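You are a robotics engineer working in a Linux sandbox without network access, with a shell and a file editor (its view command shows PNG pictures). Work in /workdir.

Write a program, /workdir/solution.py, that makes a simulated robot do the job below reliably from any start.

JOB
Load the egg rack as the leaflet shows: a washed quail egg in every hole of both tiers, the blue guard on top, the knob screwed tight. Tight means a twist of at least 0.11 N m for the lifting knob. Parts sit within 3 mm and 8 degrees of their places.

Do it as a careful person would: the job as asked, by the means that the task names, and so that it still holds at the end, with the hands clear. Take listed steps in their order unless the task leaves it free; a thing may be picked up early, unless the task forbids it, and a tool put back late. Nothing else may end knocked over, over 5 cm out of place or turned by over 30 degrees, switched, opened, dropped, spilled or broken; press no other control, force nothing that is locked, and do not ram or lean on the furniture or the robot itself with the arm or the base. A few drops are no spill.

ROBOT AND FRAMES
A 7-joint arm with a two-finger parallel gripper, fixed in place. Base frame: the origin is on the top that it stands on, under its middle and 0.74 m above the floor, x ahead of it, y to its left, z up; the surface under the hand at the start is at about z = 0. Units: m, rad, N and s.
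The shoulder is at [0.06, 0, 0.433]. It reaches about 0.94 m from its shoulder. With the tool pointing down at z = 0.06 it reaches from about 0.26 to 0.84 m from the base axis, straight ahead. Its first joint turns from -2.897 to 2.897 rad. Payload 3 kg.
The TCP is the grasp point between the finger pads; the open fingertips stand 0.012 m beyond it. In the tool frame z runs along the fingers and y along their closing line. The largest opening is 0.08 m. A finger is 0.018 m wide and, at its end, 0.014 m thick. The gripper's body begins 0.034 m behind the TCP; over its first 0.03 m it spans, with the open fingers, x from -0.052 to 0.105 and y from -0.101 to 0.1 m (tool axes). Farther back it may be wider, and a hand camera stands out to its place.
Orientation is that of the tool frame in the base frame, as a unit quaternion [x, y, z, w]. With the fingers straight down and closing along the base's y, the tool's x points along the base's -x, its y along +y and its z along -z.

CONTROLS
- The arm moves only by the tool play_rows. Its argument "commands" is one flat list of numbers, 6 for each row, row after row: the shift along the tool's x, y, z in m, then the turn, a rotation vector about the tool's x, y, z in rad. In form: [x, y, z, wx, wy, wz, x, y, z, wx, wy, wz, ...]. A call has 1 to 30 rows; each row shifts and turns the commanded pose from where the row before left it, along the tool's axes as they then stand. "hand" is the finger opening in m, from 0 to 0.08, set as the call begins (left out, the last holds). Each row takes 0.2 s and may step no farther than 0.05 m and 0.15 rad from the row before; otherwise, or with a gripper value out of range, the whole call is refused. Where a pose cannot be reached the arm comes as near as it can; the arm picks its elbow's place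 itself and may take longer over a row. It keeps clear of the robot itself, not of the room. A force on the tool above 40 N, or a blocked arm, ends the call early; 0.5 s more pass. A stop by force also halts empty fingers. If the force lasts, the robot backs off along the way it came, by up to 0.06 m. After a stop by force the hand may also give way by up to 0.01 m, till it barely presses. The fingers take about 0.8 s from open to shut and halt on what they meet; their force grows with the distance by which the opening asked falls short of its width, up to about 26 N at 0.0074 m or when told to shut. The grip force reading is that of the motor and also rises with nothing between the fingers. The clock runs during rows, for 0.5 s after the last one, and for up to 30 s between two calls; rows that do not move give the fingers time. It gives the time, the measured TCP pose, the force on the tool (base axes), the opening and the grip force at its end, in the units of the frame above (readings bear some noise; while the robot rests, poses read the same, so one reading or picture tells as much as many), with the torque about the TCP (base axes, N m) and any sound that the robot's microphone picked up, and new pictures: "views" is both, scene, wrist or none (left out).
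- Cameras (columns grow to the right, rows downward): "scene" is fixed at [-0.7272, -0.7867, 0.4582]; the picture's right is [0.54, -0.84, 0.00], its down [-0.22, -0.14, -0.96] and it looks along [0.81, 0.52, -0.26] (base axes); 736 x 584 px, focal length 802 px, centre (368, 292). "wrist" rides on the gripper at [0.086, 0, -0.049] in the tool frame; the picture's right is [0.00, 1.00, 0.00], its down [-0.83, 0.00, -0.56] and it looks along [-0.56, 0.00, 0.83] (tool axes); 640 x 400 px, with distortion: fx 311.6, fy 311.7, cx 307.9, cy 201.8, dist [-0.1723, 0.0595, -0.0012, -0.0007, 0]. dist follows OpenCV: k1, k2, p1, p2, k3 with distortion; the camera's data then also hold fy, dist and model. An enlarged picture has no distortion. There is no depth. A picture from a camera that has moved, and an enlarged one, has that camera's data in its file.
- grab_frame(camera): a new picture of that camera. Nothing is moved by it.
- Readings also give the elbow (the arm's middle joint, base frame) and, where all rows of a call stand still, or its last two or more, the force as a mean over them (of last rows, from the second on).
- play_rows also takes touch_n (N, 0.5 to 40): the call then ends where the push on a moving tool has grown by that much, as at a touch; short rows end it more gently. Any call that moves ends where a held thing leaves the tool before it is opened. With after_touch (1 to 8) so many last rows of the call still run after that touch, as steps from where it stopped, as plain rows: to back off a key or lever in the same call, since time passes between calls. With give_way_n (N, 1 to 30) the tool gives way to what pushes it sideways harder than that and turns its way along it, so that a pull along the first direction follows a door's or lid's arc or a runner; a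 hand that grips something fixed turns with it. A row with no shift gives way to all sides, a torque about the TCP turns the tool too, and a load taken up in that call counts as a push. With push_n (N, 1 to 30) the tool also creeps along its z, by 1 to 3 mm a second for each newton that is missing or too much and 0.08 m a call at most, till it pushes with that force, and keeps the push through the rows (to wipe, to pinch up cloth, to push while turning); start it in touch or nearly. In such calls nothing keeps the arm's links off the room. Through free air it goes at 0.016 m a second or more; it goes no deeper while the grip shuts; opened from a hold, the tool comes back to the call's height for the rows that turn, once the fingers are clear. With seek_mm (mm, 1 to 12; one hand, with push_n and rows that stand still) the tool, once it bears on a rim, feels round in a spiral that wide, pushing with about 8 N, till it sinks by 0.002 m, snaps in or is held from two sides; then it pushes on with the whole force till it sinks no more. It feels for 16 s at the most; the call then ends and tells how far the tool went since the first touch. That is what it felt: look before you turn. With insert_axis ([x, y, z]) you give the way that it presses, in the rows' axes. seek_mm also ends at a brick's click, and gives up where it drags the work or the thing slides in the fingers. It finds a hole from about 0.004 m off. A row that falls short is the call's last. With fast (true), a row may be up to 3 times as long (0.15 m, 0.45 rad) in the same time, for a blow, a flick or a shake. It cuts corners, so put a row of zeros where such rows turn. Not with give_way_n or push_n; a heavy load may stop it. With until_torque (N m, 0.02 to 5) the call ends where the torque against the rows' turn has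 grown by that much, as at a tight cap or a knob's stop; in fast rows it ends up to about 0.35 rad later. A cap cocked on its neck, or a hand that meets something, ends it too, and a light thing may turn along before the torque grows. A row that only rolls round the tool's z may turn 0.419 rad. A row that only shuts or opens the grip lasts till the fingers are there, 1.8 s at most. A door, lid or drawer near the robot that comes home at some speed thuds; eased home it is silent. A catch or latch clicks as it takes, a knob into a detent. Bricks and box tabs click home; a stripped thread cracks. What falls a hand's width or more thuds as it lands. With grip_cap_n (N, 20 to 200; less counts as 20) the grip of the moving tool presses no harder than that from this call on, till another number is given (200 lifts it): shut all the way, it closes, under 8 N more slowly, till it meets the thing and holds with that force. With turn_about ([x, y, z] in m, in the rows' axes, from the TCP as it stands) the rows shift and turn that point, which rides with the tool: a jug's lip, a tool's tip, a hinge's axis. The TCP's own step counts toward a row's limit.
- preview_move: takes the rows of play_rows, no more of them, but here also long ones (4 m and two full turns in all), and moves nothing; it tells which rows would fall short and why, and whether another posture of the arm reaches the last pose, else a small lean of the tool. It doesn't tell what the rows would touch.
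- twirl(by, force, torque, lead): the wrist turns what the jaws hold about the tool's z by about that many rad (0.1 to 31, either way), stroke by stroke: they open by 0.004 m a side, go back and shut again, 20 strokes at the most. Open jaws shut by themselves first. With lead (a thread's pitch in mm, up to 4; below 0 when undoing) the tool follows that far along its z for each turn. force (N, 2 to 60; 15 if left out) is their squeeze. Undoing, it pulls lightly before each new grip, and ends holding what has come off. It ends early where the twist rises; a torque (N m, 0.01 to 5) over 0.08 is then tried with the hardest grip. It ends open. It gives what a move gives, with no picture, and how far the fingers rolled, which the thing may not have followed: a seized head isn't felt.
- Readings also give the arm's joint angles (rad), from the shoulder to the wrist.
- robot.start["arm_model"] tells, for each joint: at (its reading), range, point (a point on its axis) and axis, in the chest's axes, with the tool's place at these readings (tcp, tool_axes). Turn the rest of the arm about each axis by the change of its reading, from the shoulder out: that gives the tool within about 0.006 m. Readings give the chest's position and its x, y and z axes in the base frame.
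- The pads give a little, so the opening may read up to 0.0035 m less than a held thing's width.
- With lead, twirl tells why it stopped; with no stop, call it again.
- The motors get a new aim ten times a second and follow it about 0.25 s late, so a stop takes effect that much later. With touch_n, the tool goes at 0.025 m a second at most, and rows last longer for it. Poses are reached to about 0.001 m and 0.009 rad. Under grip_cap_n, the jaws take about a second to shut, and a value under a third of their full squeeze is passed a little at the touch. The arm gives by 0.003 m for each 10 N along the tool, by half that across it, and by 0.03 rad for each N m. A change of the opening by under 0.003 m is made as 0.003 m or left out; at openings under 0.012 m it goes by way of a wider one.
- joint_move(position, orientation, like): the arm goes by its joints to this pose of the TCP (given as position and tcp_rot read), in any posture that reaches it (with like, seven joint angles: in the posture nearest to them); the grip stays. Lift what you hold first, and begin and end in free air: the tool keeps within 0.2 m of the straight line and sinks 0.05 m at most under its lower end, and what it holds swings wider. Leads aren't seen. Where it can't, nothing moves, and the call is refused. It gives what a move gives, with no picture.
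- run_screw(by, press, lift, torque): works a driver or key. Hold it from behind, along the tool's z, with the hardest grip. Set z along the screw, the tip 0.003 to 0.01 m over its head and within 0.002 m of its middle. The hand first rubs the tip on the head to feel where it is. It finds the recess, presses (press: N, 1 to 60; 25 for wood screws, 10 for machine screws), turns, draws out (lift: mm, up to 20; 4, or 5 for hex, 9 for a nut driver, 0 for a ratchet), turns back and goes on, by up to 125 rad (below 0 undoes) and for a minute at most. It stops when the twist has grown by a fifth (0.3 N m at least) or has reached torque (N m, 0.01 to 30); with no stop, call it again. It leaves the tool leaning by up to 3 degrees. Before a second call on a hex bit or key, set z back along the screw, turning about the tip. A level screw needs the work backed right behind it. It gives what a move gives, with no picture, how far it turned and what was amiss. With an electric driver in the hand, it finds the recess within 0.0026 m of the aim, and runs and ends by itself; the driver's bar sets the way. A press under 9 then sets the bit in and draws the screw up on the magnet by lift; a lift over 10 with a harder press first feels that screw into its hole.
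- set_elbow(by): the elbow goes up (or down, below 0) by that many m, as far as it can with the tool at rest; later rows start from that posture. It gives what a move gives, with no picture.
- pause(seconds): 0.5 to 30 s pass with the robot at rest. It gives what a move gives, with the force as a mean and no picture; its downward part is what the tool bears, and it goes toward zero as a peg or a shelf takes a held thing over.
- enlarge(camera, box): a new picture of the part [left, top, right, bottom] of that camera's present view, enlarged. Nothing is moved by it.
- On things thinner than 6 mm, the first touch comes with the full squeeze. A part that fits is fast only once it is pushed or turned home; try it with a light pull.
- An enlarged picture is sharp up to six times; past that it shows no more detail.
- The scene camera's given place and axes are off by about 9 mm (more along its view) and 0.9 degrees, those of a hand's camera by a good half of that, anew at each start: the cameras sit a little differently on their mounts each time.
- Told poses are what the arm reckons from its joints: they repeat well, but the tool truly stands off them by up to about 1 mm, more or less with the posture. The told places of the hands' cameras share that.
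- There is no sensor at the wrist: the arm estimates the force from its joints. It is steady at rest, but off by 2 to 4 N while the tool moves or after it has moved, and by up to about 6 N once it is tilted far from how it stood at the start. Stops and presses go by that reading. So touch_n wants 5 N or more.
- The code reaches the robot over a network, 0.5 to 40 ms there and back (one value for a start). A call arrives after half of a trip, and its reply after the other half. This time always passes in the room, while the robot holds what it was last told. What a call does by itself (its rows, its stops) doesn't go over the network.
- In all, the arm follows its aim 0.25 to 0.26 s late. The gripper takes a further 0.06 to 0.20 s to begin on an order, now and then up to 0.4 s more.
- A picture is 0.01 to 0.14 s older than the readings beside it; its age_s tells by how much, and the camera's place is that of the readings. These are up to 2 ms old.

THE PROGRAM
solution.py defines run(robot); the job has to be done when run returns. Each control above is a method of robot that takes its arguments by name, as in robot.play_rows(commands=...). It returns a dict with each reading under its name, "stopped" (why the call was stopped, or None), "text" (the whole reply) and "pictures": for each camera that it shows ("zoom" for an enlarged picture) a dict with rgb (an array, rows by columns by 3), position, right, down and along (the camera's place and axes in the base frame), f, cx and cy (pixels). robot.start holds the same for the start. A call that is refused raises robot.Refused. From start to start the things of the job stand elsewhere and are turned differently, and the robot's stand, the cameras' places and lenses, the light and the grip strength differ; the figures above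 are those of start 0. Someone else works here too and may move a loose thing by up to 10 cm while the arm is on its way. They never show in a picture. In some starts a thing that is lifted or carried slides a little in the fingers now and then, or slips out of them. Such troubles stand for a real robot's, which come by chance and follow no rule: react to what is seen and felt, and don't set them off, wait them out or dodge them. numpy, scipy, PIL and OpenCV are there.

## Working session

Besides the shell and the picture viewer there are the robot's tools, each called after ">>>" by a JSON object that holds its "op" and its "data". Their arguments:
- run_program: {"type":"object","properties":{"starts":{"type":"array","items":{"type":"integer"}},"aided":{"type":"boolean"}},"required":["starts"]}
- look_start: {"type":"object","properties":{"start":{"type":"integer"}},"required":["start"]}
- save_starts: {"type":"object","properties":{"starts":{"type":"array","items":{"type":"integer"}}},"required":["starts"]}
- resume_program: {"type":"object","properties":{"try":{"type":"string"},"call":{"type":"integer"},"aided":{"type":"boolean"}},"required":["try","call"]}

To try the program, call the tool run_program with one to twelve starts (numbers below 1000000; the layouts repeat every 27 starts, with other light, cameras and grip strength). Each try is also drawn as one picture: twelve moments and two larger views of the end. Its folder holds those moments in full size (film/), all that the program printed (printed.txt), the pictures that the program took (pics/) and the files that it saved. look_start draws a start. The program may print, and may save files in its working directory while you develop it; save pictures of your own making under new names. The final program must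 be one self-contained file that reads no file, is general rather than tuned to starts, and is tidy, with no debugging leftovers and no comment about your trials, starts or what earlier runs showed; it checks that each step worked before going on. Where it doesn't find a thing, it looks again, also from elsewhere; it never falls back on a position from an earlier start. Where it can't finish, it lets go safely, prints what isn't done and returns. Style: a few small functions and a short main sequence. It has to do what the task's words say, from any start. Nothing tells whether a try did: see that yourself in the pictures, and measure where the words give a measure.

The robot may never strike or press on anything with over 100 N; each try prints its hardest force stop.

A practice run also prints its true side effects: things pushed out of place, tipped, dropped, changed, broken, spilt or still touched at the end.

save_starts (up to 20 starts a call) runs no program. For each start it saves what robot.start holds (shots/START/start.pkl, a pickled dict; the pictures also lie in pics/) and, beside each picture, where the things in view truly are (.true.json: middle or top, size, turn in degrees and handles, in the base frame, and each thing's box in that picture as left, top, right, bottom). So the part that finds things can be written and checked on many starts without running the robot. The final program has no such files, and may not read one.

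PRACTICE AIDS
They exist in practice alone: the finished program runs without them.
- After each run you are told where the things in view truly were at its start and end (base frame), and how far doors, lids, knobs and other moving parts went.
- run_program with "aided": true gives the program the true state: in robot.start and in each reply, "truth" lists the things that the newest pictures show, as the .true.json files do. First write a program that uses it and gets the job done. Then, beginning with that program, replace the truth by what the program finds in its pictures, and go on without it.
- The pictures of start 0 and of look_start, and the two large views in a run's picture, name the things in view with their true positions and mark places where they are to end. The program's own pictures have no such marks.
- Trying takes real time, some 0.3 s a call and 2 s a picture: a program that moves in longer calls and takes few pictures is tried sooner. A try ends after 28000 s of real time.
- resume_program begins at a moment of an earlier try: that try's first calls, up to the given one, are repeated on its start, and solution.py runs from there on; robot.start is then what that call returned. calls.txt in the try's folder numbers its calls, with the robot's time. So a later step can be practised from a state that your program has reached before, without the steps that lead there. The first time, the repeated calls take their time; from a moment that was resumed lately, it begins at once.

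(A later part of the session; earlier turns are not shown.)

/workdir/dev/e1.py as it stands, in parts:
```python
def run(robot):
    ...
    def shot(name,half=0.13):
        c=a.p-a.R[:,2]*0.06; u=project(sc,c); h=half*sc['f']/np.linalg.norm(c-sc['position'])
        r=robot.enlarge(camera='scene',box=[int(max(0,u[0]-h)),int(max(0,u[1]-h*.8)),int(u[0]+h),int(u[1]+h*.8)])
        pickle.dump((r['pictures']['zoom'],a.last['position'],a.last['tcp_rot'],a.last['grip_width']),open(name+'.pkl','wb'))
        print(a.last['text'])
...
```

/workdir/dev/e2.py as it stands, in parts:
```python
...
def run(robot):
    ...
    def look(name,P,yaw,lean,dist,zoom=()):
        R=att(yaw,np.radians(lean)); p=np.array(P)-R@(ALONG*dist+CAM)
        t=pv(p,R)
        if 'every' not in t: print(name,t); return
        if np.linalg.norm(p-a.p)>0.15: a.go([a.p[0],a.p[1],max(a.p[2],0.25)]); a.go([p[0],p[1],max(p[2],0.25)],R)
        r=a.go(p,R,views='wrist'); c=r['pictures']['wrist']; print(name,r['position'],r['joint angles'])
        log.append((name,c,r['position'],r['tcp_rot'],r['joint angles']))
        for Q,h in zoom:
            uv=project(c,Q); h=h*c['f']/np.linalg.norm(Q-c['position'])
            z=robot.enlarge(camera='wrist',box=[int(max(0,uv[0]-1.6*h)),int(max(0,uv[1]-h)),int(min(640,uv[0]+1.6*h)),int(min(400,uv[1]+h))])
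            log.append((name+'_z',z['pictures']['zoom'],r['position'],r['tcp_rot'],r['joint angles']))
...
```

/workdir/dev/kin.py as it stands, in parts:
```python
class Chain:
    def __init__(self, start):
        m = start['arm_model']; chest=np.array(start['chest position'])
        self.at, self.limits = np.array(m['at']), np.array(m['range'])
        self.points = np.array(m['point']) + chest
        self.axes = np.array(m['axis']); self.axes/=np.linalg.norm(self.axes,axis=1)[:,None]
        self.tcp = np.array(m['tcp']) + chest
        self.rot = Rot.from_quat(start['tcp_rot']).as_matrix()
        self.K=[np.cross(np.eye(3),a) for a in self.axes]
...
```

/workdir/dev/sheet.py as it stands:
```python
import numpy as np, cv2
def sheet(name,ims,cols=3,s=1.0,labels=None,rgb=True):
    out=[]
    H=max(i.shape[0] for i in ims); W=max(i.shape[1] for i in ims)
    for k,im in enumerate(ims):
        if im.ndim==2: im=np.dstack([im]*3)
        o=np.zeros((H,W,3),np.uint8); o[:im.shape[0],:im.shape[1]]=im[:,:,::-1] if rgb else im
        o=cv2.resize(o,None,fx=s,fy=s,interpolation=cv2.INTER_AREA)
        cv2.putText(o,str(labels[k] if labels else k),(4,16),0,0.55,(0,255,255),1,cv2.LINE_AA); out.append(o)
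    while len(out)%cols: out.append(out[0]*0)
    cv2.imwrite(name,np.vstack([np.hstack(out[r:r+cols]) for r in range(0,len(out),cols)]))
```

View /workdir/v/a.png

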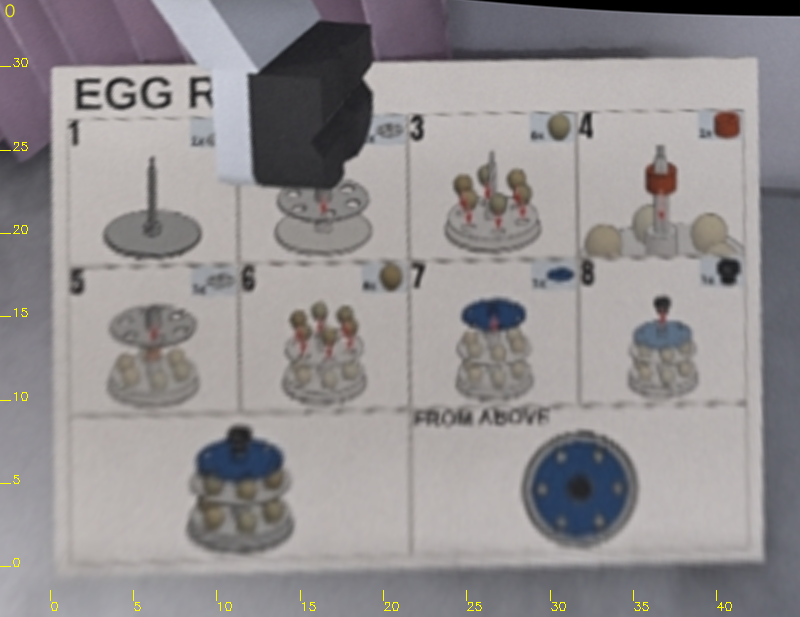

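```bash
cd /workdir; mkdir -p src; cat > src/a_head.py <<'E'
"""Load the egg rack: tier, six eggs, spacer, tier, six eggs, guard, knob.

Lengths are in m, angles in rad, poses are 4x4 matrices. A thing's frame lies in
the middle of its underside, with z up.
"""
from dataclasses import dataclass
from typing import Callable

import cv2
import numpy as np
from scipy.optimize import least_squares
from scipy.spatial.transform import Rotation

DEG = np.pi / 180
SIXTH = 60 * DEG
UP = np.array([0.0, 0.0, 1.0])
inv = np.linalg.inv


class Trouble(Exception):
    """A step did not work."""


# ---------------------------------------------------------------- geometry

def frame(position=(0, 0, 0), turn=(0, 0, 0)):
    pose = np.eye(4)
    pose[:3, :3] = Rotation.from_rotvec(turn).as_matrix()
    pose[:3, 3] = position
    return pose


def upright(xy, z, yaw=0.0):
    return frame((xy[0], xy[1], z), (0, 0, yaw))


def shifted(pose, shift):
    return frame(shift) @ pose


def nudged(pose, step):
    """The pose shifted by step[:3] and turned about its origin by step[3:], in base axes."""
    return frame(pose[:3, 3] + step[:3], step[3:]) @ frame(-pose[:3, 3]) @ pose


def apply(pose, points):
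    return np.asarray(points) @ pose[:3, :3].T + pose[:3, 3]


def yaw_of(pose):
    return np.arctan2(pose[1, 0], pose[0, 0])


def tilt_of(pose):
    return np.arccos(min(1.0, abs(pose[2, 2])))


def apart(a, b):
    """The distance between two poses, as seen from above."""
    return np.linalg.norm(a[:2, 3] - b[:2, 3])


def polar(radius, angle, z=0.0):
    return np.stack(np.broadcast_arrays(radius * np.cos(angle), radius * np.sin(angle), z), -1)


def wrapped(angle, period=2 * np.pi):
    return (angle + period / 2) % period - period / 2


E
cat > src/b_shapes.py <<'E'
# ---------------------------------------------------------------- the things
# An outline is an array of short strokes, (n, 2, 3), as seen from the point `eye`.

HOLE_CIRCLE = 0.046
HEX_CORNER, HEX_TOP, TAPER_TOP, STUD_RADIUS, STUD_TOP = 0.0058, 0.113, 0.119, 0.0029, 0.134
EGG_RADII = np.array([0.0135, 0.0135, 0.017])
TRAY_TOP, EGG_ON_BOARD = 0.010, 0.013
EGG_IN_TIER = -0.0033                   # an egg's lower end, from its tier's underside
LOWER_SEAT, SPACER_SEAT, UPPER_SEAT, GUARD_SEAT, KNOB_SEAT = 0.024, 0.057, 0.073, 0.106, 0.122


def line(a, b, count=8):
    along = (np.arange(count)[:, None] + [0.5, 0.51]) / count
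    return a + along[..., None] * (np.asarray(b) - a)


def polygon(corners, count=8):
    return np.vstack([line(a, b, count) for a, b in zip(corners, np.roll(corners, -1, 0))])


def circle(radius, z, count, eye=None, side=0, middle=(0, 0, 0)):
    """A level circle; side 1 keeps the half nearest to the eye, -1 the farther half."""
    ring = polar(radius, np.linspace(0, 2 * np.pi, count, False)[:, None] + [0, 0.01], z)
    if eye is not None:
        ring = ring[side * np.sum(ring[:, 0, :2] * (eye - middle - ring[:, 0])[:, :2], 1) >= 0]
    return ring + middle


def flanks(radius, low, high, eye, count=8):
    """The two sides of an upright cylinder, where the eye is far enough off its axis."""
    off = np.inf if eye is None else radius / np.hypot(*eye[:2])
    if off > 0.4:
        return np.zeros((0, 2, 3))
    angles = np.arctan2(eye[1], eye[0]) + np.arccos(off) * np.array([-1, 1])
    return np.vstack([line(polar(radius, a, low), polar(radius, a, high), count) for a in angles])


def disc_outline(radius, hole, height):
    def outline(eye):
        corners = np.arange(6) * SIXTH
        return np.vstack([circle(radius, 0.003, 96, eye, -1), polygon(polar(0.0061, corners, height), 4)]
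                         + [circle(hole, 0.003, 24, eye, 1, m) for m in polar(HOLE_CIRCLE, corners)])
    return outline


def spacer_outline(eye):
    return np.vstack([circle(0.0109, 0.016, 48, eye, -1), circle(0.0109, 0, 48, eye, 1),
                      circle(0.0068, 0.016, 24), flanks(0.011, 0.001, 0.015, eye)])


def knob_outline(eye):
    return np.vstack([circle(0.014, 0.030, 48), circle(0.017, 0.016, 48, eye, 1),
                      flanks(0.017, 0.017, 0.026, eye)])


def egg_outline(eye):
    ray = (eye - EGG_RADII * UP) / EGG_RADII
    distance = np.linalg.norm(ray)
    across = np.linalg.svd(ray[None])[2][1:]
    ring = circle(np.sqrt(1 - distance ** -2), 0, 64)[..., :2] @ across + ray / distance ** 2
    return (ring + UP) * EGG_RADII


def post_outline(eye, low):
    """The stud, and the hexagonal post down to the height `low`."""
    strokes = [circle(0.002, STUD_TOP, 12), flanks(STUD_RADIUS, 0.123, 0.132, eye, 10)]
    for corner in np.arange(6) * SIXTH if low < HEX_TOP else ():
        facing = polar(1, corner + SIXTH * np.array([-0.5, 0.5])) @ eye > HEX_CORNER
        shoulder = polar(HEX_CORNER, corner, HEX_TOP)
        if facing.any():
            strokes += [line(polar(HEX_CORNER, corner, low), shoulder, 12),
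                        line(shoulder, polar(STUD_RADIUS, corner, TAPER_TOP), 4)]
        if facing[1]:
            strokes.append(line(shoulder, polar(HEX_CORNER, corner + SIXTH, HEX_TOP), 5))
    return np.vstack(strokes)


def foot_outline(eye):
    strokes = [circle(0.0695, 0.011, 72, eye, -1), circle(0.0118, 0.0235, 16, eye, -1)]
    return np.vstack(strokes if eye is None else strokes + [post_outline(eye, 0.05)])


def tray_outline(eye):
    """The wooden tray; its rim is on the +x side."""
    return np.vstack([line((-0.14, y, TRAY_TOP), (0.13, y, TRAY_TOP), 30) for y in (-0.154, 0.154)]
                     + [line((x, -0.154, z), (x, 0.154, z), 30) for x, z in ((-0.14, TRAY_TOP), (0.142, 0.03))])


def on_leaflet(across, up):
    """A point of the leaflet, which leans back along +x."""
    return np.stack(np.broadcast_arrays(up * 0.5, across, up * 0.866), -1)


def leaflet_outline(eye):
    strokes = [line(on_leaflet(-0.21, s), on_leaflet(0.21, s), 40) for s in (0.001, 0.091, 0.297)]
    if eye is not None:
        strokes += [line(on_leaflet(y, 0), on_leaflet(y, 0.297), 20) for y in (-0.21, 0.21)]
    return np.vstack(strokes)


def column(radius, low, high, xy=(0, 0)):
    """Balls (x, y, z, radius) that fill an upright cylinder."""
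    heights = np.linspace(low, high, int((high - low) / radius) + 2)
    return np.array([(*xy, z, radius) for z in heights])


def balls(points, radius):
    points = np.reshape(points, (-1, 3))
    return np.c_[points, np.full(len(points), radius)]


def disc_bulk(radius, height):
    return np.vstack([column(0.011, 0.008, height - 0.008),
                      balls(polar(radius - 0.002, np.arange(24) * 15 * DEG, 0.0015), 0.002)])


@dataclass(eq=False)
class Shape:
    name: str
    outline: Callable
    bulk: np.ndarray            # balls that the hand has to keep clear of
    rest: float = TRAY_TOP      # the height of its underside where it is kept
    period: float = 0.0         # it looks the same after this turn; 0 if it is round
    width: float = 0.022        # where it is gripped
    tips: float = 0.0           # how far above its underside the fingertips end
    blot: tuple = ()            # if found by colour: weights of log R, G, B; radius, height, least contrast


TIER = Shape("tier", disc_outline(0.066, 0.0105, 0.033), disc_bulk(0.066, 0.033), period=SIXTH, tips=0.018)
GUARD = Shape("guard", disc_outline(0.058, 0.006, 0.016), disc_bulk(0.058, 0.016), period=SIXTH, tips=0.005)
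SPACER = Shape("spacer", spacer_outline, column(0.012, 0.007, 0.009), tips=0.003,
               blot=((1, -1, 0), 0.011, 0.010, 0.2))
KNOB = Shape("knob", knob_outline, column(0.018, 0.015, 0.018), width=0.034, tips=0.013,
             blot=((-0.5, -0.5, 0), 0.017, 0.021, 0.35))
EGG = Shape("egg", egg_outline, column(0.0135, 0.0135, 0.0205), rest=EGG_ON_BOARD, width=0.027, tips=0.0112,
            blot=((1, -1, 0), 0.0135, 0.019, 0.12))
FOOT = Shape("rack", foot_outline, np.vstack([column(0.0075, 0.02, 0.112), column(0.005, 0.117, 0.132)]), rest=0.0)
TRAY = Shape("tray", tray_outline, balls(line((0.139, -0.154, 0.026), (0.139, 0.154, 0.026), 50)[:, 0], 0.006),
             rest=0.0, period=2 * np.pi)
LEAFLET = Shape("leaflet", leaflet_outline,
                balls(on_leaflet(*np.meshgrid(np.linspace(-0.21, 0.21, 15), np.linspace(0, 0.3, 11))), 0.025),
                rest=0.0, period=2 * np.pi)


@dataclass(eq=False)
class Thing:
    shape: Shape
    pose: np.ndarray


def finger_boxes(opening):
    """Boxes (lower corner, upper corner) round the two fingers, in the tool frame."""
    near = opening / 2
    boxes = [((-0.009, near, -0.006), (0.009, near + 0.014, 0.012)),
             ((-0.010, near + 0.006, -0.014), (0.010, near + 0.020, -0.006)),
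             ((-0.011, near + 0.010, -0.036), (0.011, near + 0.027, -0.014))]
    return np.sort([np.multiply(box, (1, side, 1)) for box in boxes for side in (1, -1)], axis=1)


E
cat > src/c_vision.py <<'E'
# ---------------------------------------------------------------- seeing

class View:
    """A picture of the hand's camera, with the fingers masked out."""

    def __init__(self, picture, tool, opening, mount_error):
        self.rgb = picture["rgb"].astype(np.float32)
        self.focal = np.array([picture["f"], picture.get("fy", picture["f"])])
        self.centre = np.array([picture["cx"], picture["cy"]]) - 0.5
        self.lens = picture.get("dist", np.zeros(5))
        axes = np.column_stack([picture[k] for k in ("right", "down", "along")])
        self.told = frame(picture["position"], Rotation.from_matrix(axes).as_rotvec())
        self.camera, self.tool = self.told @ mount_error, tool
        self.free = np.zeros(self.rgb.shape[:2], np.uint8)
        self.free[3:-3, 3:-3] = 1
        for low, high in finger_boxes(opening) + [[-0.001], [0.001]]:
            self.hide(apply(tool, np.stack(np.meshgrid(*zip(low, high)), -1).reshape(-1, 3)))

    def pixels(self, points, camera=None):
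        local = apply(inv(self.camera if camera is None else camera), points)
        x, y = np.moveaxis(np.clip(local[..., :2] / np.maximum(local[..., 2:], 1e-3), -3, 3), -1, 0)
        k1, k2, p1, p2, k3 = self.lens
        r = x * x + y * y
        gain = 1 + r * (k1 + r * (k2 + r * k3))
        return self.centre + self.focal * np.stack([x * gain + 2 * p1 * x * y + p2 * (r + 2 * x * x),
                                                    y * gain + p1 * (r + 2 * y * y) + 2 * p2 * x * y], -1)

    def scale(self, point):
        """Pixels for each metre at this point."""
        return self.focal[0] / np.linalg.norm(point - self.camera[:3, 3])

    def hide(self, points):
        cv2.fillConvexPoly(self.free, cv2.convexHull(np.clip(self.pixels(points), -9e3, 9e3).astype(np.int32)), 0)

    def sample(self, image, pixels):
        return cv2.remap(image, pixels.astype(np.float32), None, cv2.INTER_LINEAR)

    def smoothed(self, sigma):
        return cv2.GaussianBlur(self.rgb, (0, 0), max(0.6, sigma))

    def from_above(self, grid, z):
        """The picture laid on a level grid of points at the height z, and where it is valid."""
        pixels = self.pixels(np.dstack([grid, np.full(grid.shape[:2], z)]))
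        cell = np.linalg.norm(grid[0, 1] - grid[0, 0]) * self.scale(np.r_[grid.mean((0, 1)), z])
        valid = cv2.erode(self.sample(self.free, pixels), np.ones((5, 5)))
        return self.sample(self.smoothed(0.4 * cell), pixels), valid.astype(np.float32)

    def strokes(self, shape, pose):
        """The visible part of a shape's outline: its points, their pixels and their normals."""
        strokes = shape.outline(apply(inv(pose), self.camera[:3, 3]))
        ends = self.pixels(apply(pose, strokes))
        along = ends[:, 1] - ends[:, 0]
        normals = along[:, ::-1] * [-1, 1] / (np.linalg.norm(along, axis=1)[:, None] + 1e-12)
        seen = self.sample(self.free, ends[:, :1])[:, 0] > 0
        return strokes[seen, 0], ends[seen, 0], normals[seen]

    def edges(self, shape, pose, window):
        """For each visible point of the outline, the clearest edge within `window` of it."""
        points, pixels, normals = self.strokes(shape, pose)
        if not len(points):
            return points, pixels, normals, np.zeros(0), 1.0
        reach = max(2.0, window * self.scale(apply(pose, points.mean(0))))
        steps = np.linspace(-reach, reach, 25)
        across = self.sample(self.smoothed(reach / 10), pixels[:, None] + normals[:, None] * steps[:, None])
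        slope = np.linalg.norm(across[:, 2:] - across[:, :-2], axis=2)
        inner = slope[:, 1:-1]
        peaks = inner * (inner >= slope[:, :-2]) * (inner >= slope[:, 2:])
        best = np.argmax(peaks * np.exp(-0.7 * (steps[2:-2] / reach) ** 2), 1)
        before, peak, after = (slope[np.arange(len(best)), best + k] for k in range(3))
        offset = steps[best + 2] + np.clip((before - after) / (before - 2 * peak + after - 1e-6), -1, 1) * reach / 24
        weight = peaks.max(1) / (peaks.max(1) + 1.5)
        return points, pixels + normals * offset[:, None], normals, weight, reach


LEVEL = (0.02, 0.02, 0, 0, 0, 0.3)      # how far a thing that stands may be from a guess: x, y, z, turns
FINE = (0.004, 0.003, 0.002, 0.0012, 0.0008, 0.0005)


def fit(shape, pose, views, slack=LEVEL, windows=FINE):
    """Lay the outline on the edges in the views. Gives the pose and the share of it that matches."""
    slack = np.array(slack) * [1, 1, 1, 1, 1, shape.period > 0]
    guess, step = pose, np.zeros(6)
    for window in windows:
        matches = [(view, *view.edges(shape, pose, window)) for view in views]

        def misses(step, weighted=True):
            moved = nudged(guess, step * slack)
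            return np.concatenate([np.sum((view.pixels(apply(moved, points)) - pixels) * normals, 1) / reach
                                   * (weight if weighted else 1 / (weight > 0.3).clip(1e-6))
                                   for view, points, pixels, normals, weight, reach in matches])

        step = least_squares(lambda s: np.r_[misses(s), 0.1 * s], step, loss="cauchy", f_scale=0.2, max_nfev=8).x
        pose = nudged(guess, step * slack)
    return pose, np.sum(abs(misses(step, False)) < 0.35) / max(20, len(misses(step)))


def outline_scores(shape, view, grid, yaws):
    """How well the shape's level edges match the picture, for each yaw and point of the grid."""
    cell = np.linalg.norm(grid[0, 1] - grid[0, 0])
    outline = shape.outline(None)
    half = int(np.linalg.norm(outline[..., :2], axis=2).max() / cell) + 3
    levels = outline[:, 0, 2].round(4)
    scores = np.zeros((len(yaws), *grid.shape[:2]), np.float32)
    for level in np.unique(levels):
        image, valid = view.from_above(grid, shape.rest + level)
        slope = cv2.Sobel(image, -1, 1, 0) + 1j * cv2.Sobel(image, -1, 0, 1)
        field = np.sum(slope ** 2, 2) / (np.sum(abs(slope) ** 2, 2) + 1500) * valid
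        field = cv2.GaussianBlur(np.dstack([field.real, field.imag]).astype(np.float32), (0, 0), 0.7)
        field = cv2.copyMakeBorder(field, half, half, half, half, cv2.BORDER_CONSTANT)
        for score, yaw in zip(scores, yaws):
            ends = outline[levels == level, :, :2] @ [1, 1j] * np.exp(1j * yaw) / cell + half * (1 + 1j)
            normal = -np.exp(2j * np.angle(ends[:, 1] - ends[:, 0]))
            pattern = np.zeros((2 * half + 1, 2 * half + 1, 2), np.float32)
            np.add.at(pattern, (np.rint(ends[:, 0].imag).astype(int), np.rint(ends[:, 0].real).astype(int)),
                      np.c_[normal.real, normal.imag])
            score += cv2.matchTemplate(field, pattern, cv2.TM_CCORR) / len(outline)
    return scores


def blot_scores(shape, view, grid):
    """How much the colour at each point of the grid stands out from that on nearly all sides of it."""
    weights, radius, height, _ = shape.blot
    radius /= np.linalg.norm(grid[0, 1] - grid[0, 0])
    image, valid = view.from_above(grid, shape.rest + height)
    tint = (np.log(image + 12) @ weights).astype(np.float32)
    middle = cv2.GaussianBlur(tint, (0, 0), 0.45 * radius)
    around = np.where(valid, cv2.GaussianBlur(tint, (0, 0), 0.2 * radius), 9)
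    sides = [np.roll(around, np.rint(shift[:2]).astype(int), (0, 1))
             for shift in polar(1.75 * radius, np.arange(12) * 30 * DEG)]
    return ((middle - np.sort(sides, 0)[-2]) * valid)[None]


def search(shape, views, middle, span, cell, count=1, yaws=None, taken=()):
    """The best places for a shape within `span` of `middle`, apart from the discs (xy, radius) taken."""
    ticks = np.arange(-span, span, cell)
    grid = np.dstack(np.meshgrid(ticks, ticks)) + middle[:2]
    if yaws is None:
        yaws = np.arange(0, shape.period or 1e-6, 5 * DEG)
    scores = np.max([blot_scores(shape, view, grid) if shape.blot else outline_scores(shape, view, grid, yaws)
                     for view in views], 0)
    best, found, taken = scores.max(0), [], list(taken)
    for _ in range(count):
        for xy, radius in taken:
            best[np.linalg.norm(grid - xy, axis=2) < radius] = 0
        at = np.unravel_index(best.argmax(), best.shape)
        if best[at] < (shape.blot[3] if shape.blot else 0.15):
            break
        found.append(upright(grid[at], shape.rest, yaws[scores[(slice(None), *at)].argmax()]))
        SCORES.append((shape.name, round(float(best[at]), 2)))
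        taken = [(grid[at], 0.025 if shape.blot else 0.1)]
    return found


SCORES = []


def mount_error_from(thing, views):
    """The camera's offset on its mount that makes the views of one disc agree."""
    sightings = []
    for view in views:
        pose = search(thing.shape, [view], thing.pose[:3, 3], 0.1, 0.001)
        if not pose:
            continue
        pose, match = fit(thing.shape, pose[0], [view], (0.02, 0.02, 0.02, 0.05, 0.05, 0.3), (0.004,) + FINE)
        points = view.strokes(thing.shape, pose)[0]
        if match > 0.6:
            turn = wrapped(yaw_of(thing.pose) - yaw_of(pose), SIXTH) + yaw_of(pose) - yaw_of(thing.pose)
            sightings.append((view, apply(frame(turn=-turn * UP), points), view.pixels(apply(pose, points))))
    if len(sightings) < 4:
        raise Trouble("too few good views to check the camera by")

    def misses(x):
        pose = nudged(thing.pose, np.r_[x[6:8], 0, 0, 0, x[8]])
        return np.concatenate([(view.pixels(apply(pose, points), view.told @ frame(x[:3], x[3:6])) - pixels).ravel()
                               / view.scale(pose[:3, 3]) for view, points, pixels in sightings]) * 1000

    result = least_squares(misses, np.zeros(9), loss="soft_l1", f_scale=0.3, x_scale=0.001)
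    if np.sqrt(np.mean(result.fun ** 2)) > 1.0:
        raise Trouble("the views of the " + thing.shape.name + " do not agree")
    SCORES.append(('calib rms', np.sqrt(np.mean(result.fun ** 2)), len(sightings)))
    return frame(result.x[:3], result.x[3:6])


E
cat > dev/off.py <<'E'
import sys,pickle,time,json; sys.path.insert(0,'/workdir/dev')
from sheet import sheet
for f in ('a_head','b_shapes','c_vision'): exec(open(f'/workdir/src/{f}.py').read())
np.set_printoptions(precision=4,suppress=True,linewidth=160)
def tool(p,q): return frame(p,Rotation.from_quat(q).as_rotvec())
def overlay(view,things,s=1,mask=False):
    im=cv2.resize(np.clip(view.rgb,0,255).astype(np.uint8),None,fx=s,fy=s,interpolation=cv2.INTER_CUBIC)
    if mask: im[cv2.resize(view.free,None,fx=s,fy=s)==0,1]=160
    for sh,pose in things:
        for u in view.strokes(sh,pose)[1]: cv2.circle(im,tuple((((u+.5)*s-.5)*16).astype(int)),12,(0,255,0) if sh.name in('spacer',) else (255,0,0),-1,cv2.LINE_AA,4)
    return im
def show(p): return f'{p[:3,3]*1000} yaw {yaw_of(p)/DEG:.1f} tilt {tilt_of(p)/DEG:.1f}'.replace('  ',' ')
E
cat > /tmp/t1.py <<'E'
exec(open('/workdir/dev/off.py').read())
np.set_printoptions(precision=1)
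L=pickle.load(open('runs/005_start14/log.pkl','rb'))
V=[View(l[1],tool(l[2],l[3]),0.08,np.eye(4)) for l in L]
t=time.time()
T=search(TIER,[V[0]],np.array([.3,-.15]),0.3,0.002,2); print([show(p) for p in T],SCORES,time.time()-t)
T=sorted(T,key=lambda p:p[1,3])
err=mount_error_from(Thing(TIER,T[0]),[V[i] for i in (1,2,4,5,6,7)]); print(show(err),Rotation.from_matrix(err[:3,:3]).as_rotvec()/DEG,SCORES[-1],time.time()-t)
V=[View(l[1],tool(l[2],l[3]),0.08,err) for l in L]
ims=[]
for sh,mid,idx in ((TIER,T[0][:2,3],(2,5,7)),(GUARD,(.36,-.08),(9,11)),(SPACER,(.33,-.19),(13,15)),(KNOB,(.36,-.27),(13,15)),(FOOT,(.37,.11),(17,20,23)),(EGG,(.266,.376),(25,27))):
    for i in idx:
        p=search(sh,[V[i]],np.array(mid),0.1 if sh!=EGG else 0.04,0.001)
        if not p: print(sh.name,i,'none'); continue
        q,m=fit(sh,p[0],[V[i]]); print(sh.name,i,SCORES[-1][1],show(p[0]),'->',show(q),round(m,2))
    ims.append(overlay(V[i],[(sh,q)]))
sheet('v/a.png',ims[2:],2)
E
python3 /tmp/t1.py
```

```text
['[ 222. -238.  10.] yaw 30.0 tilt 0.0', '[226. -80. 10.] yaw 30.0 tilt 0.0'] [('tier', 0.86), ('tier', 0.8)] 0.23462128639221191
[ 1.1 1.3 -3. ] yaw 0.1 tilt 0.5 [ 0.4 -0.2  0.1] ('calib rms', np.float64(0.07491842293245828), 6) 1.5757787227630615
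tier 2 0.86 [ 219. -238.  10.] yaw 30.0 tilt 0.0 -> [ 219. -238.4  10. ] yaw 28.4 tilt 0.0 1.0
tier 5 0.84 [ 219. -238.  10.] yaw 30.0 tilt 0.0 -> [ 218.9 -238.2  10. ] yaw 28.4 tilt 0.0 1.0
tier 7 0.83 [ 219. -238.  10.] yaw 30.0 tilt 0.0 -> [ 218.9 -238.3  10. ] yaw 28.3 tilt 0.0 1.0
guard 9 0.82 [358. -82. 10.] yaw 30.0 tilt 0.0 -> [358.5 -82.1 10. ] yaw 28.3 tilt 0.0 1.0
guard 11 0.79 [358. -82. 10.] yaw 30.0 tilt 0.0 -> [358.4 -82.2 10. ] yaw 28.3 tilt 0.0 1.0
spacer 13 0.41 [ 334. -192.  10.] yaw 0.0 tilt 0.0 -> [ 333.9 -192.7  10. ] yaw 0.0 tilt 0.0 0.61
spacer 15 0.41 [ 334. -194.  10.] yaw 0.0 tilt 0.0 -> [ 334.1 -192.4  10. ] yaw 0.0 tilt 0.0 0.66
knob 13 0.87 [ 357. -272.  10.] yaw 0.0 tilt 0.0 -> [ 358.1 -272.  10. ] yaw 0.0 tilt 0.0 0.81
knob 15 0.76 [ 362. -268.  10.] yaw 0.0 tilt 0.0 -> [ 359. -266.9  10. ] yaw 0.0 tilt 0.0 0.33
rack 17 0.67 [368. 110.  0.] yaw 0.0 tilt 0.0 -> [368.1 110.2  0. ] yaw 0.0 tilt 0.0 0.74
rack 20 0.48 [367. 110.  0.] yaw 0.0 tilt 0.0 -> [367.7 110.3  0. ] yaw 0.0 tilt 0.0 0.59
rack 23 0.56 [368. 109.  0.] yaw 0.0 tilt 0.0 -> [368.2 109.8  0. ] yaw 0.0 tilt 0.0 0.59
egg 25 0.2 [265. 378. 13.] yaw 0.0 tilt 0.0 -> [264.9 375.7 13. ] yaw 0.0 tilt 0.0 0.84
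egg 27 0.19 [270. 376. 13.] yaw 0.0 tilt 0.0 -> [267.6 375.5 13. ] yaw 0.0 tilt 0.0 0.53
```

View /workdir/v/a.png

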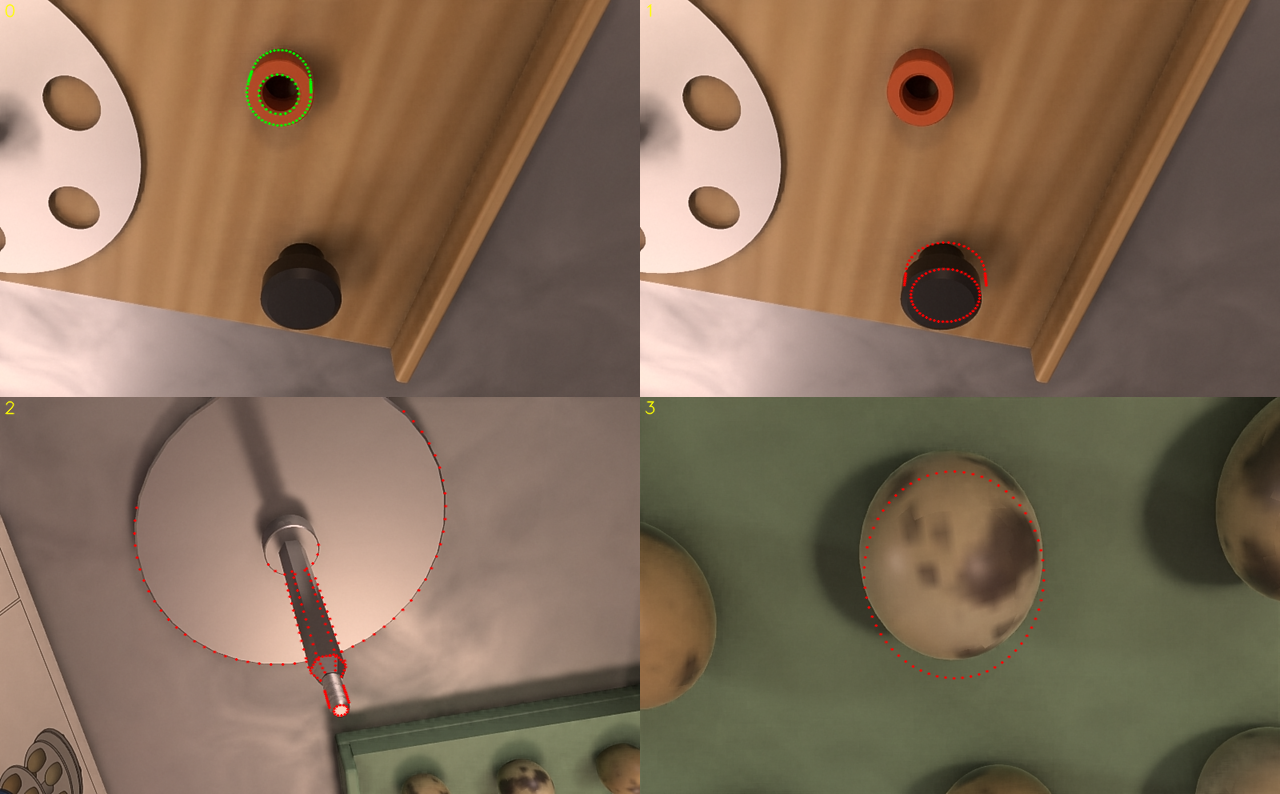

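```bash
cd /workdir; python3 - <<'E'
import re
p='src/c_vision.py'; s=open(p).read()
s=s.replace('''def outline_scores(''','''def scan(shape, poses, views, blur):
    """Of the poses, the one whose outline runs best along the edges in the views."""
    scores = np.zeros(len(poses))
    for view in views:
        image = view.smoothed(blur * view.scale(poses[0][:3, 3]))
        slopes = cv2.Sobel(image, -1, 1, 0), cv2.Sobel(image, -1, 0, 1)
        faint = 4 * np.median(np.sum(slopes[0] ** 2 + slopes[1] ** 2, 2))
        for k, pose in enumerate(poses):
            _, pixels, normals = view.strokes(shape, pose)
            if len(pixels):
                x, y = (view.sample(slope, pixels[:, None])[:, 0] for slope in slopes)
                across = np.sum((x * normals[:, :1] + y * normals[:, 1:]) ** 2, 1)
                scores[k] += np.sum(across / (np.sum(x * x + y * y, 1) + faint)) / (len(pixels) + 10)
    return poses[scores.argmax()]


def round_about(pose, span, axes=np.eye(3)[:2]):
    """The pose shifted all over a small square."""
    ticks = np.linspace(-span, span, 13)
    return [shifted(pose, a * axes[0] + b * axes[1]) for a in ticks for b in ticks]


def outline_scores(''')
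s=s.replace("FINE = (0.004, 0.003, 0.002, 0.0012, 0.0008, 0.0005)","FINE = (0.002, 0.0015, 0.001, 0.0007, 0.0005)")
s=s.replace("(0.004,) + FINE","(0.004, 0.004, 0.003) + FINE")
open(p,'w').write(s)
p='src/b_shapes.py'; s=open(p).read()
s=s.replace('''    return np.vstack([circle(0.014, 0.030, 48), circle(0.017, 0.016, 48, eye, 1),
                      flanks(0.017, 0.017, 0.026, eye)])''','''    steep = eye[2] - 0.03 > np.hypot(*eye[:2])
    return np.vstack([circle(0.017, 0.027, 48, eye, -1) if steep else circle(0.014, 0.030, 48, eye, -1),
                      circle(0.014, 0.030, 24, eye, 1), circle(0.017, 0.018, 48, eye, 1),
                      flanks(0.017, 0.018, 0.027, eye, 4)])''')
s=s.replace('''    boxes = [((-0.009, near, -0.006), (0.009, near + 0.014, 0.012)),
             ((-0.010, near + 0.006, -0.014), (0.010, near + 0.020, -0.006)),
             ((-0.011, near + 0.010, -0.036), (0.011, near + 0.027, -0.014))]''','''    boxes = [((-0.009, near, -0.009), (0.009, near + 0.014, 0.012)),
             ((-0.010, near + 0.006, -0.016), (0.010, near + 0.020, -0.009)),
             ((-0.011, near + 0.010, -0.036), (0.011, near + 0.027, -0.016))]''')
s=s.replace('''EGG = Shape("egg", egg_outline, column(0.0135, 0.0135, 0.0205), rest=EGG_ON_BOARD, width=0.027, tips=0.0112,
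            blot=((1, -1, 0), 0.0135, 0.019, 0.12))''','''EGG = Shape("egg", egg_outline, np.array([(0, 0, 0.017, 0.0137), (0, 0, 0.0225, 0.0118)]),
            rest=EGG_ON_BOARD, width=0.027, tips=0.0112, blot=((1, -1, 0), 0.0135, 0.019, 0.1))''')
s=s.replace('''def tray_outline(''','''def rack_shape(parts):
    """The rack with these parts on it, whose poses are given in its own frame."""
    discs = [part for part in parts if part.shape in (TIER, GUARD)]
    level = discs[-1].pose[2, 3] if discs else 0.0
    eggs = [part.pose for part in parts if part.shape is EGG and part.pose[2, 3] > level - 0.01]
    bare = max([0.05] + [part.pose[2, 3] + part.shape.height + 0.002 for part in parts if part.shape is not EGG])

    def outline(eye):
        if discs:
            radius, hole = DISCS[discs[-1].shape.name]
            strokes = [circle(radius, level + 0.003, 96, eye, -1)]
            strokes += [circle(hole, level + 0.003, 24, eye, 1, m) for m in polar(HOLE_CIRCLE, np.arange(6) * SIXTH)
                        if eye is not None and not any(np.linalg.norm(egg[:2, 3] - m[:2]) < 0.01 for egg in eggs)]
        else:
            strokes = [circle(0.0695, 0.011, 72, eye, -1), circle(0.0118, 0.0235, 16, eye, -1)]
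        if eye is not None:
            strokes += [apply(egg, egg_outline(apply(inv(egg), eye))[::3]) for egg in eggs]
            strokes += [post_outline(eye, bare)] if bare < STUD_TOP else []
        return np.vstack(strokes)

    bulk = [column(0.0075, 0.02, 0.112), column(0.005, 0.117, 0.132)] + [part.bulk() for part in parts]
    return Shape("rack", outline, np.vstack(bulk), rest=0.0, period=SIXTH)


def tray_outline(''')
s=re.sub(r'def foot_outline.*?\n\n\n','',s,flags=re.S)
s=re.sub(r'FOOT = Shape.*?\n','',s)
s=s.replace('''def disc_outline(radius, hole, height):
''','''def disc_outline(name, height):
    radius, hole = DISCS[name]

''')
s=s.replace("HOLE_CIRCLE = 0.046\n",'DISCS = {"tier": (0.066, 0.0105), "guard": (0.058, 0.006)}      # radius of the disc and of its holes\nHOLE_CIRCLE = 0.046\n')
s=s.replace('''TIER = Shape("tier", disc_outline(0.066, 0.0105, 0.033), disc_bulk(0.066, 0.033), period=SIXTH, tips=0.018)
GUARD = Shape("guard", disc_outline(0.058, 0.006, 0.016), disc_bulk(0.058, 0.016), period=SIXTH, tips=0.005)
SPACER = Shape("spacer", spacer_outline, column(0.012, 0.007, 0.009), tips=0.003,''','''TIER = Shape("tier", disc_outline("tier", 0.033), disc_bulk(0.066, 0.033), period=SIXTH, height=0.033, tips=0.018)
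GUARD = Shape("guard", disc_outline("guard", 0.016), disc_bulk(0.058, 0.016), period=SIXTH, height=0.016, tips=0.005)
SPACER = Shape("spacer", spacer_outline, column(0.012, 0.007, 0.009), height=0.016, tips=0.003,''')
s=s.replace("width=0.034, tips=0.013","height=0.030, width=0.034, tips=0.014").replace("rest=EGG_ON_BOARD, width","rest=EGG_ON_BOARD, height=0.034, width")
s=s.replace("    width: float = 0.022 ","    height: float = 0.0\n    width: float = 0.022 ")
s=s.replace('''    pose: np.ndarray

''','''    pose: np.ndarray

    def bulk(self):
        return np.c_[apply(self.pose, self.shape.bulk[:, :3]), self.shape.bulk[:, 3]]

''')
open(p,'w').write(s)
E
cat > src/d_arm.py <<'E'
# ---------------------------------------------------------------- the arm

SHOULDER = np.array([0.06, 0.0])
STAND = np.array([(-0.21, -0.135), (0.147, 0.205)])          # corners of the plate that carries the arm
PAD = np.array([0.0, 0.0, 0.003])                            # the middle of the pads, in the tool frame
HAND_BOXES = np.array([((-0.021, -0.103, -0.060), (0.021, 0.103, -0.034)),      # body
                       ((-0.030, -0.103, -0.107), (0.030, 0.103, -0.060)),
                       ((-0.053, -0.018, -0.085), (-0.020, 0.018, -0.046)),     # box on its back
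                       ((0.078, -0.014, -0.084), (0.113, 0.014, -0.049)),       # camera
                       ((0.020, -0.006, -0.100), (0.050, 0.006, -0.080)),       # its bracket
                       ((0.050, -0.006, -0.092), (0.080, 0.006, -0.068)),
                       ((-0.060, -0.103, -0.150), (0.050, 0.103, -0.107)),      # flange
                       ((-0.048, -0.048, -0.260), (0.048, 0.048, -0.150))])
STAND_BULK = np.vstack([balls(polygon(np.array([(-0.2, -0.125, 0.085), (0.137, -0.125, 0.085),
                                                (0.137, 0.195, 0.085), (-0.2, 0.195, 0.085)]), 24)[:, 0], 0.02),
                        column(0.04, 0.12, 0.9, (-0.16, 0.167))])
TRUNK_BULK = np.vstack([column(0.072, 0.13, 0.3, SHOULDER), column(0.095, 0.36, 0.44, SHOULDER)])


def attitude(yaw, lean):
    """The tool's turn. Its camera looks toward `yaw`, and the hand's top leans that way by `lean`."""
    return frame(turn=yaw * UP) @ frame(turn=(0, lean + np.pi, 0))


def box_gaps(tools, boxes, bulk):
    """For each tool pose, the least gap between the hand's boxes and the balls."""
    local = np.einsum("nbi,nij->nbj", bulk[:, :3] - tools[:, None, :3, 3], tools[:, :3, :3]).astype(np.float32)
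    gaps = [np.linalg.norm(local - np.clip(local, low, high), axis=2) for low, high in boxes.astype(np.float32)]
    return np.min(np.min(gaps, 0) - bulk[:, 3], 1, initial=1.0)


def ball_gaps(centres, radii, bulk):
    """For each set of balls, (n, m, 3), the least gap to the other balls."""
    gaps = cdist(centres.reshape(-1, 3), bulk[:, :3]) - bulk[:, 3]
    return np.min(gaps.min(1, initial=1.0).reshape(len(centres), -1) - radii, 1)


class Arm:
    """The robot's moves, and the model of its joints."""

    def __init__(self, robot):
        self.robot = robot
        self.note(robot.start)
        model, chest = robot.start["arm_model"], np.array(robot.start["chest position"])
        self.home, self.home_pose = np.array(model["at"]), self.pose
        self.low, self.high = np.array(model["range"]).T
        self.pivots = model["point"] + chest
        self.axes = model["axis"] / np.linalg.norm(model["axis"], axis=1)[:, None]

    def note(self, reply):
        self.pose = frame(reply["position"], Rotation.from_quat(reply["tcp_rot"]).as_rotvec())
        self.joints, self.opening = np.array(reply["joint angles"]), reply["grip_width"]
        self.force = np.array(reply["wrist_force"])
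        return reply

    def forward(self, joints):
        """For rows of joint angles: the tool's poses, and each joint's pivot and axis."""
        chain, pivots, axes = np.tile(np.eye(4), (len(joints), 1, 1)), [], []
        for angles, pivot, axis in zip((joints - self.home).T[..., None, None], self.pivots, self.axes):
            pivots.append(chain[:, :3, :3] @ pivot + chain[:, :3, 3])
            axes.append(chain[:, :3, :3] @ axis)
            cross = np.cross(np.eye(3), axis)
            chain[:, :3, :3] = chain[:, :3, :3] @ (np.eye(3) + np.sin(angles) * cross
                                                   + (1 - np.cos(angles)) * (cross @ cross))
            chain[:, :3, 3] = pivots[-1] - chain[:, :3, :3] @ pivot
        return chain @ self.home_pose, np.stack(pivots, 1), np.stack(axes, 1)

    def inverse(self, goals, joints, rounds, ease=1.0):
        """Joint angles for the goals, from the given ones on and away from their stops; and which arrive."""
        for left in range(rounds, 0, -1):
            tools, pivots, axes = self.forward(joints)
            turn = Rotation.from_matrix(goals[:, :3, :3] @ tools[:, :3, :3].transpose(0, 2, 1), assume_valid=True)
            error = np.c_[goals[:, :3, 3] - tools[:, :3, 3], 0.3 * turn.as_rotvec()][..., None]
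            rates = np.dstack([np.cross(axes, tools[:, None, :3, 3] - pivots), 0.3 * axes])
            push = (0.6 * (np.exp((self.low - joints) / 0.12) - np.exp((joints - self.high) / 0.12))
                    - joints * [0, 0, 0.08, 0, 0.03, 0, 0])[..., None] * ease * (left > 4)
            back = rates.transpose(0, 2, 1)
            step = (push + rates @ np.linalg.solve(back @ rates + 1e-4 * np.eye(6), error - back @ push))[..., 0]
            joints = np.clip(joints + step / np.maximum(1, abs(step).max(1) / 0.4)[:, None], self.low, self.high)
        return joints, np.linalg.norm(error[..., 0], axis=1) < 0.0005

    def links(self, joints):
        """Balls along the wrist and the forearm: their centres for each posture, and their radii."""
        _, pivots, axes = self.forward(joints)
        elbow, wrist, side = pivots[:, 3], pivots[:, 5], axes[:, 5]
        up = -axes[:, 4]
        centres = [pivots[:, 6], wrist, wrist + 0.075 * side, wrist + 0.1 * up + 0.07 * side,
                   wrist + 0.2 * up + 0.03 * side, wrist + 0.32 * up, elbow]
        return np.stack(centres, 1), np.array([0.06, 0.06, 0.055, 0.045, 0.06, 0.07, 0.1])

    def rows(self, goals, step=0.03):
        rows, pose = [], self.pose
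        for goal in goals:
            change = inv(pose) @ goal
            turn = Rotation.from_matrix(change[:3, :3]).as_rotvec()
            count = int(max(np.linalg.norm(change[:3, 3]) / step, np.linalg.norm(turn) / 0.12)) + 1
            rows += [np.r_[Rotation.from_rotvec(-turn * k / count).apply(change[:3, 3]), turn] / count
                     for k in range(count)]
            pose = goal
        return np.array(rows)

    def reaches(self, goals):
        commands = self.rows(goals, 0.03)[:30].ravel().tolist()
        return "would fall short" not in self.robot.preview_move(commands=commands)["text"]

    def move(self, *goals, step=0.03, **options):
        """Go through the goals on straight lines. Tells why the move was stopped, if it was."""
        rows = self.rows(goals, step)
        for first in range(0, len(rows), 30):
            reply = self.note(self.robot.play_rows(commands=rows[first:first + 30].ravel().tolist(), **options))
            if reply["stopped"]:
                return reply["stopped"]

    def grip(self, opening, **options):
        self.note(self.robot.play_rows(commands=[0.0] * 6, hand=opening, **options))

    def swing(self, joints, halvings=3):
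        """Go to a posture on a straight line of the joints. Tells why the move was stopped, if it was."""
        if abs(joints - self.joints)[:6].max() < 1.3 or not halvings:
            goal = self.forward(joints[None])[0][0]
            try:
                return self.note(self.robot.joint_move(
                    position=goal[:3, 3].tolist(), orientation=Rotation.from_matrix(goal[:3, :3]).as_quat().tolist(),
                    like=joints.tolist()))["stopped"]
            except self.robot.Refused as refusal:
                if not halvings:
                    return str(refusal)
        return self.swing((self.joints + joints) / 2, halvings - 1) or self.swing(joints, halvings - 1)


class Planner:
    """Rates ways of the tool by how clear they keep of the things, the room and the joints' stops."""

    def __init__(self, arm, things, opening, load=None):
        self.arm, self.load = arm, load
        self.boxes = np.vstack([HAND_BOXES, finger_boxes(opening)])
        self.small = np.vstack([np.zeros((0, 4))] + [t.bulk() for t in things if t.shape is not LEAFLET])
        self.room = np.vstack([STAND_BULK] + [t.bulk() for t in things if t.shape is LEAFLET])

    def hand_risk(self, tools):
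        """1 is a touch."""
        corners = np.vstack([np.stack(np.meshgrid(*box.T), -1).reshape(-1, 3) for box in HAND_BOXES])
        lowest = (tools[:, 2, :3] @ corners.T).min(1) + tools[:, 2, 3]
        middle = tools[:, :3, 3].mean(0)
        span = np.linalg.norm(tools[:, :3, 3] - middle, axis=1).max()
        small, room = (bulk[np.linalg.norm(bulk[:, :3] - middle, axis=1) - bulk[:, 3] < span + reach]
                       for bulk, reach in ((self.small, 0.19), (np.vstack([self.room, TRUNK_BULK]), 0.3)))
        return np.max([np.exp(-(box_gaps(tools, self.boxes, small) - 0.0005) / 0.003),
                       np.exp(-(box_gaps(tools, self.boxes, room) - 0.003) / 0.012),
                       np.exp(-(lowest - 0.018) / 0.003)], 0)

    def arm_risk(self, joints):
        centres, radii = self.arm.links(joints)
        gaps = [ball_gaps(centres, radii, np.vstack([self.room, self.small[::3]])) - 0.005,
                ball_gaps(centres[:, :3], radii[:3], TRUNK_BULK), np.min(centres[..., 2] - radii, 1) - 0.03]
        stops = np.minimum(joints - self.arm.low, self.arm.high - joints).min(1)
        return np.maximum(np.exp(-np.min(gaps, 0) / 0.015), np.exp(-(stops - 0.03) / 0.08))

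    def rate(self, ways):
        """The cost of each way, (n, k, 4, 4), infinite if it can't be gone; and the posture to begin it in."""
        ways = np.array(ways)
        costs, postures = np.full(len(ways), np.inf), np.zeros((len(ways), 7))
        risks = self.hand_risk(ways.reshape(-1, 4, 4)).reshape(len(ways), -1).max(1)
        clear = np.repeat(np.flatnonzero(risks < 1), 3)
        if not len(clear):
            return costs, postures
        first = ways[clear, 0]
        azimuth = np.arctan2(*(first[:, :2, 3] - SHOULDER).T[::-1])
        roll = wrapped(azimuth - np.arctan2(-first[:, 0, 1], first[:, 1, 1]) + 0.8) - 0.8
        elbow = np.resize([0.0, 1.0, -1.0], len(clear))
        joints = np.stack(np.broadcast_arrays(azimuth - elbow, 0.4, elbow, 2.3, 0.0, 0.7, roll), 1)
        begin, arrived = self.arm.inverse(first, np.clip(joints, self.arm.low, self.arm.high), 30)
        joints, risk = begin, self.arm_risk(begin)
        for goals in ways[clear].transpose(1, 0, 2, 3)[1:]:
            joints, there = self.arm.inverse(goals, joints, 8, 0.3)
            arrived, risk = arrived & there, np.maximum(risk, self.arm_risk(joints))
        total = (2 * risks[clear] + risk + 0.03 * abs(begin[:, [2, 4]]).sum(1)
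                 + 0.02 * abs(begin - self.arm.joints).max(1))
        for k in np.flatnonzero(arrived & (risk < 1)):
            if total[k] < costs[clear[k]]:
                costs[clear[k]], postures[clear[k]] = total[k], begin[k]
        return costs, postures

    def route(self, goal):
        """Postures that lead from the arm's present one to the goal, as low as is clear."""
        ends = np.array([self.arm.joints, goal])
        tools = self.arm.forward(ends)[0]
        outward = np.c_[tools[:, :2, 3] - SHOULDER, [0, 0]]
        radii = np.linalg.norm(outward, axis=1)[:, None]
        outward *= (np.clip(radii, 0.33, 0.45) - radii) / radii
        options = []
        for rise, out in ((0, 0), (0.04, 0), (0.04, 0.5), (0.1, 0.5), (0.1, 1), (0.18, 1), (0.28, 1)):
            raised = np.array([shifted(tool, rise * UP + out * shift) for tool, shift in zip(tools, outward)])
            vias = list(self.arm.inverse(raised, ends, 10, 0.3)[0]) if rise else []
            postures = [ends[0], *vias, goal]
            joints = np.vstack([np.linspace(a, b, 6 + int(abs(a - b).max() * 14))
                                for a, b in zip(postures, postures[1:])])
            path = self.arm.forward(joints)[0]
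            risks = np.maximum(self.hand_risk(path), self.arm_risk(joints))
            gaps = box_gaps(path, self.boxes, self.small)
            if self.load is not None:
                centres = np.einsum("nij,bj->nbi", path[:, :3, :3], self.load[:, :3]) + path[:, None, :3, 3]
                gaps = np.minimum(gaps, ball_gaps(centres, self.load[:, 3],
                                                  np.vstack([self.small, self.room, TRUNK_BULK])))
            risks = np.maximum(risks, np.exp(-(gaps - 0.008) / 0.01))
            if risks.max() <= max(0.7, 1.05 * risks[0], 1.05 * risks[-1]):
                return postures[1:]
            options.append((risks.max(), postures[1:]))
        risk, postures = min(options, key=lambda option: option[0])
        if risk > 1.5:
            raise Trouble("there is no clear way for the arm")
        return postures


E
sed -i 's/^from scipy.spatial.transform import Rotation/from scipy.spatial.distance import cdist\nfrom scipy.spatial.transform import Rotation/' src/a_head.py
python3 -c "
from scipy.spatial.transform import Rotation as R; import inspect; print('assume_valid' in (R.from_matrix.__doc__ or ''))"
```

```text
False
```

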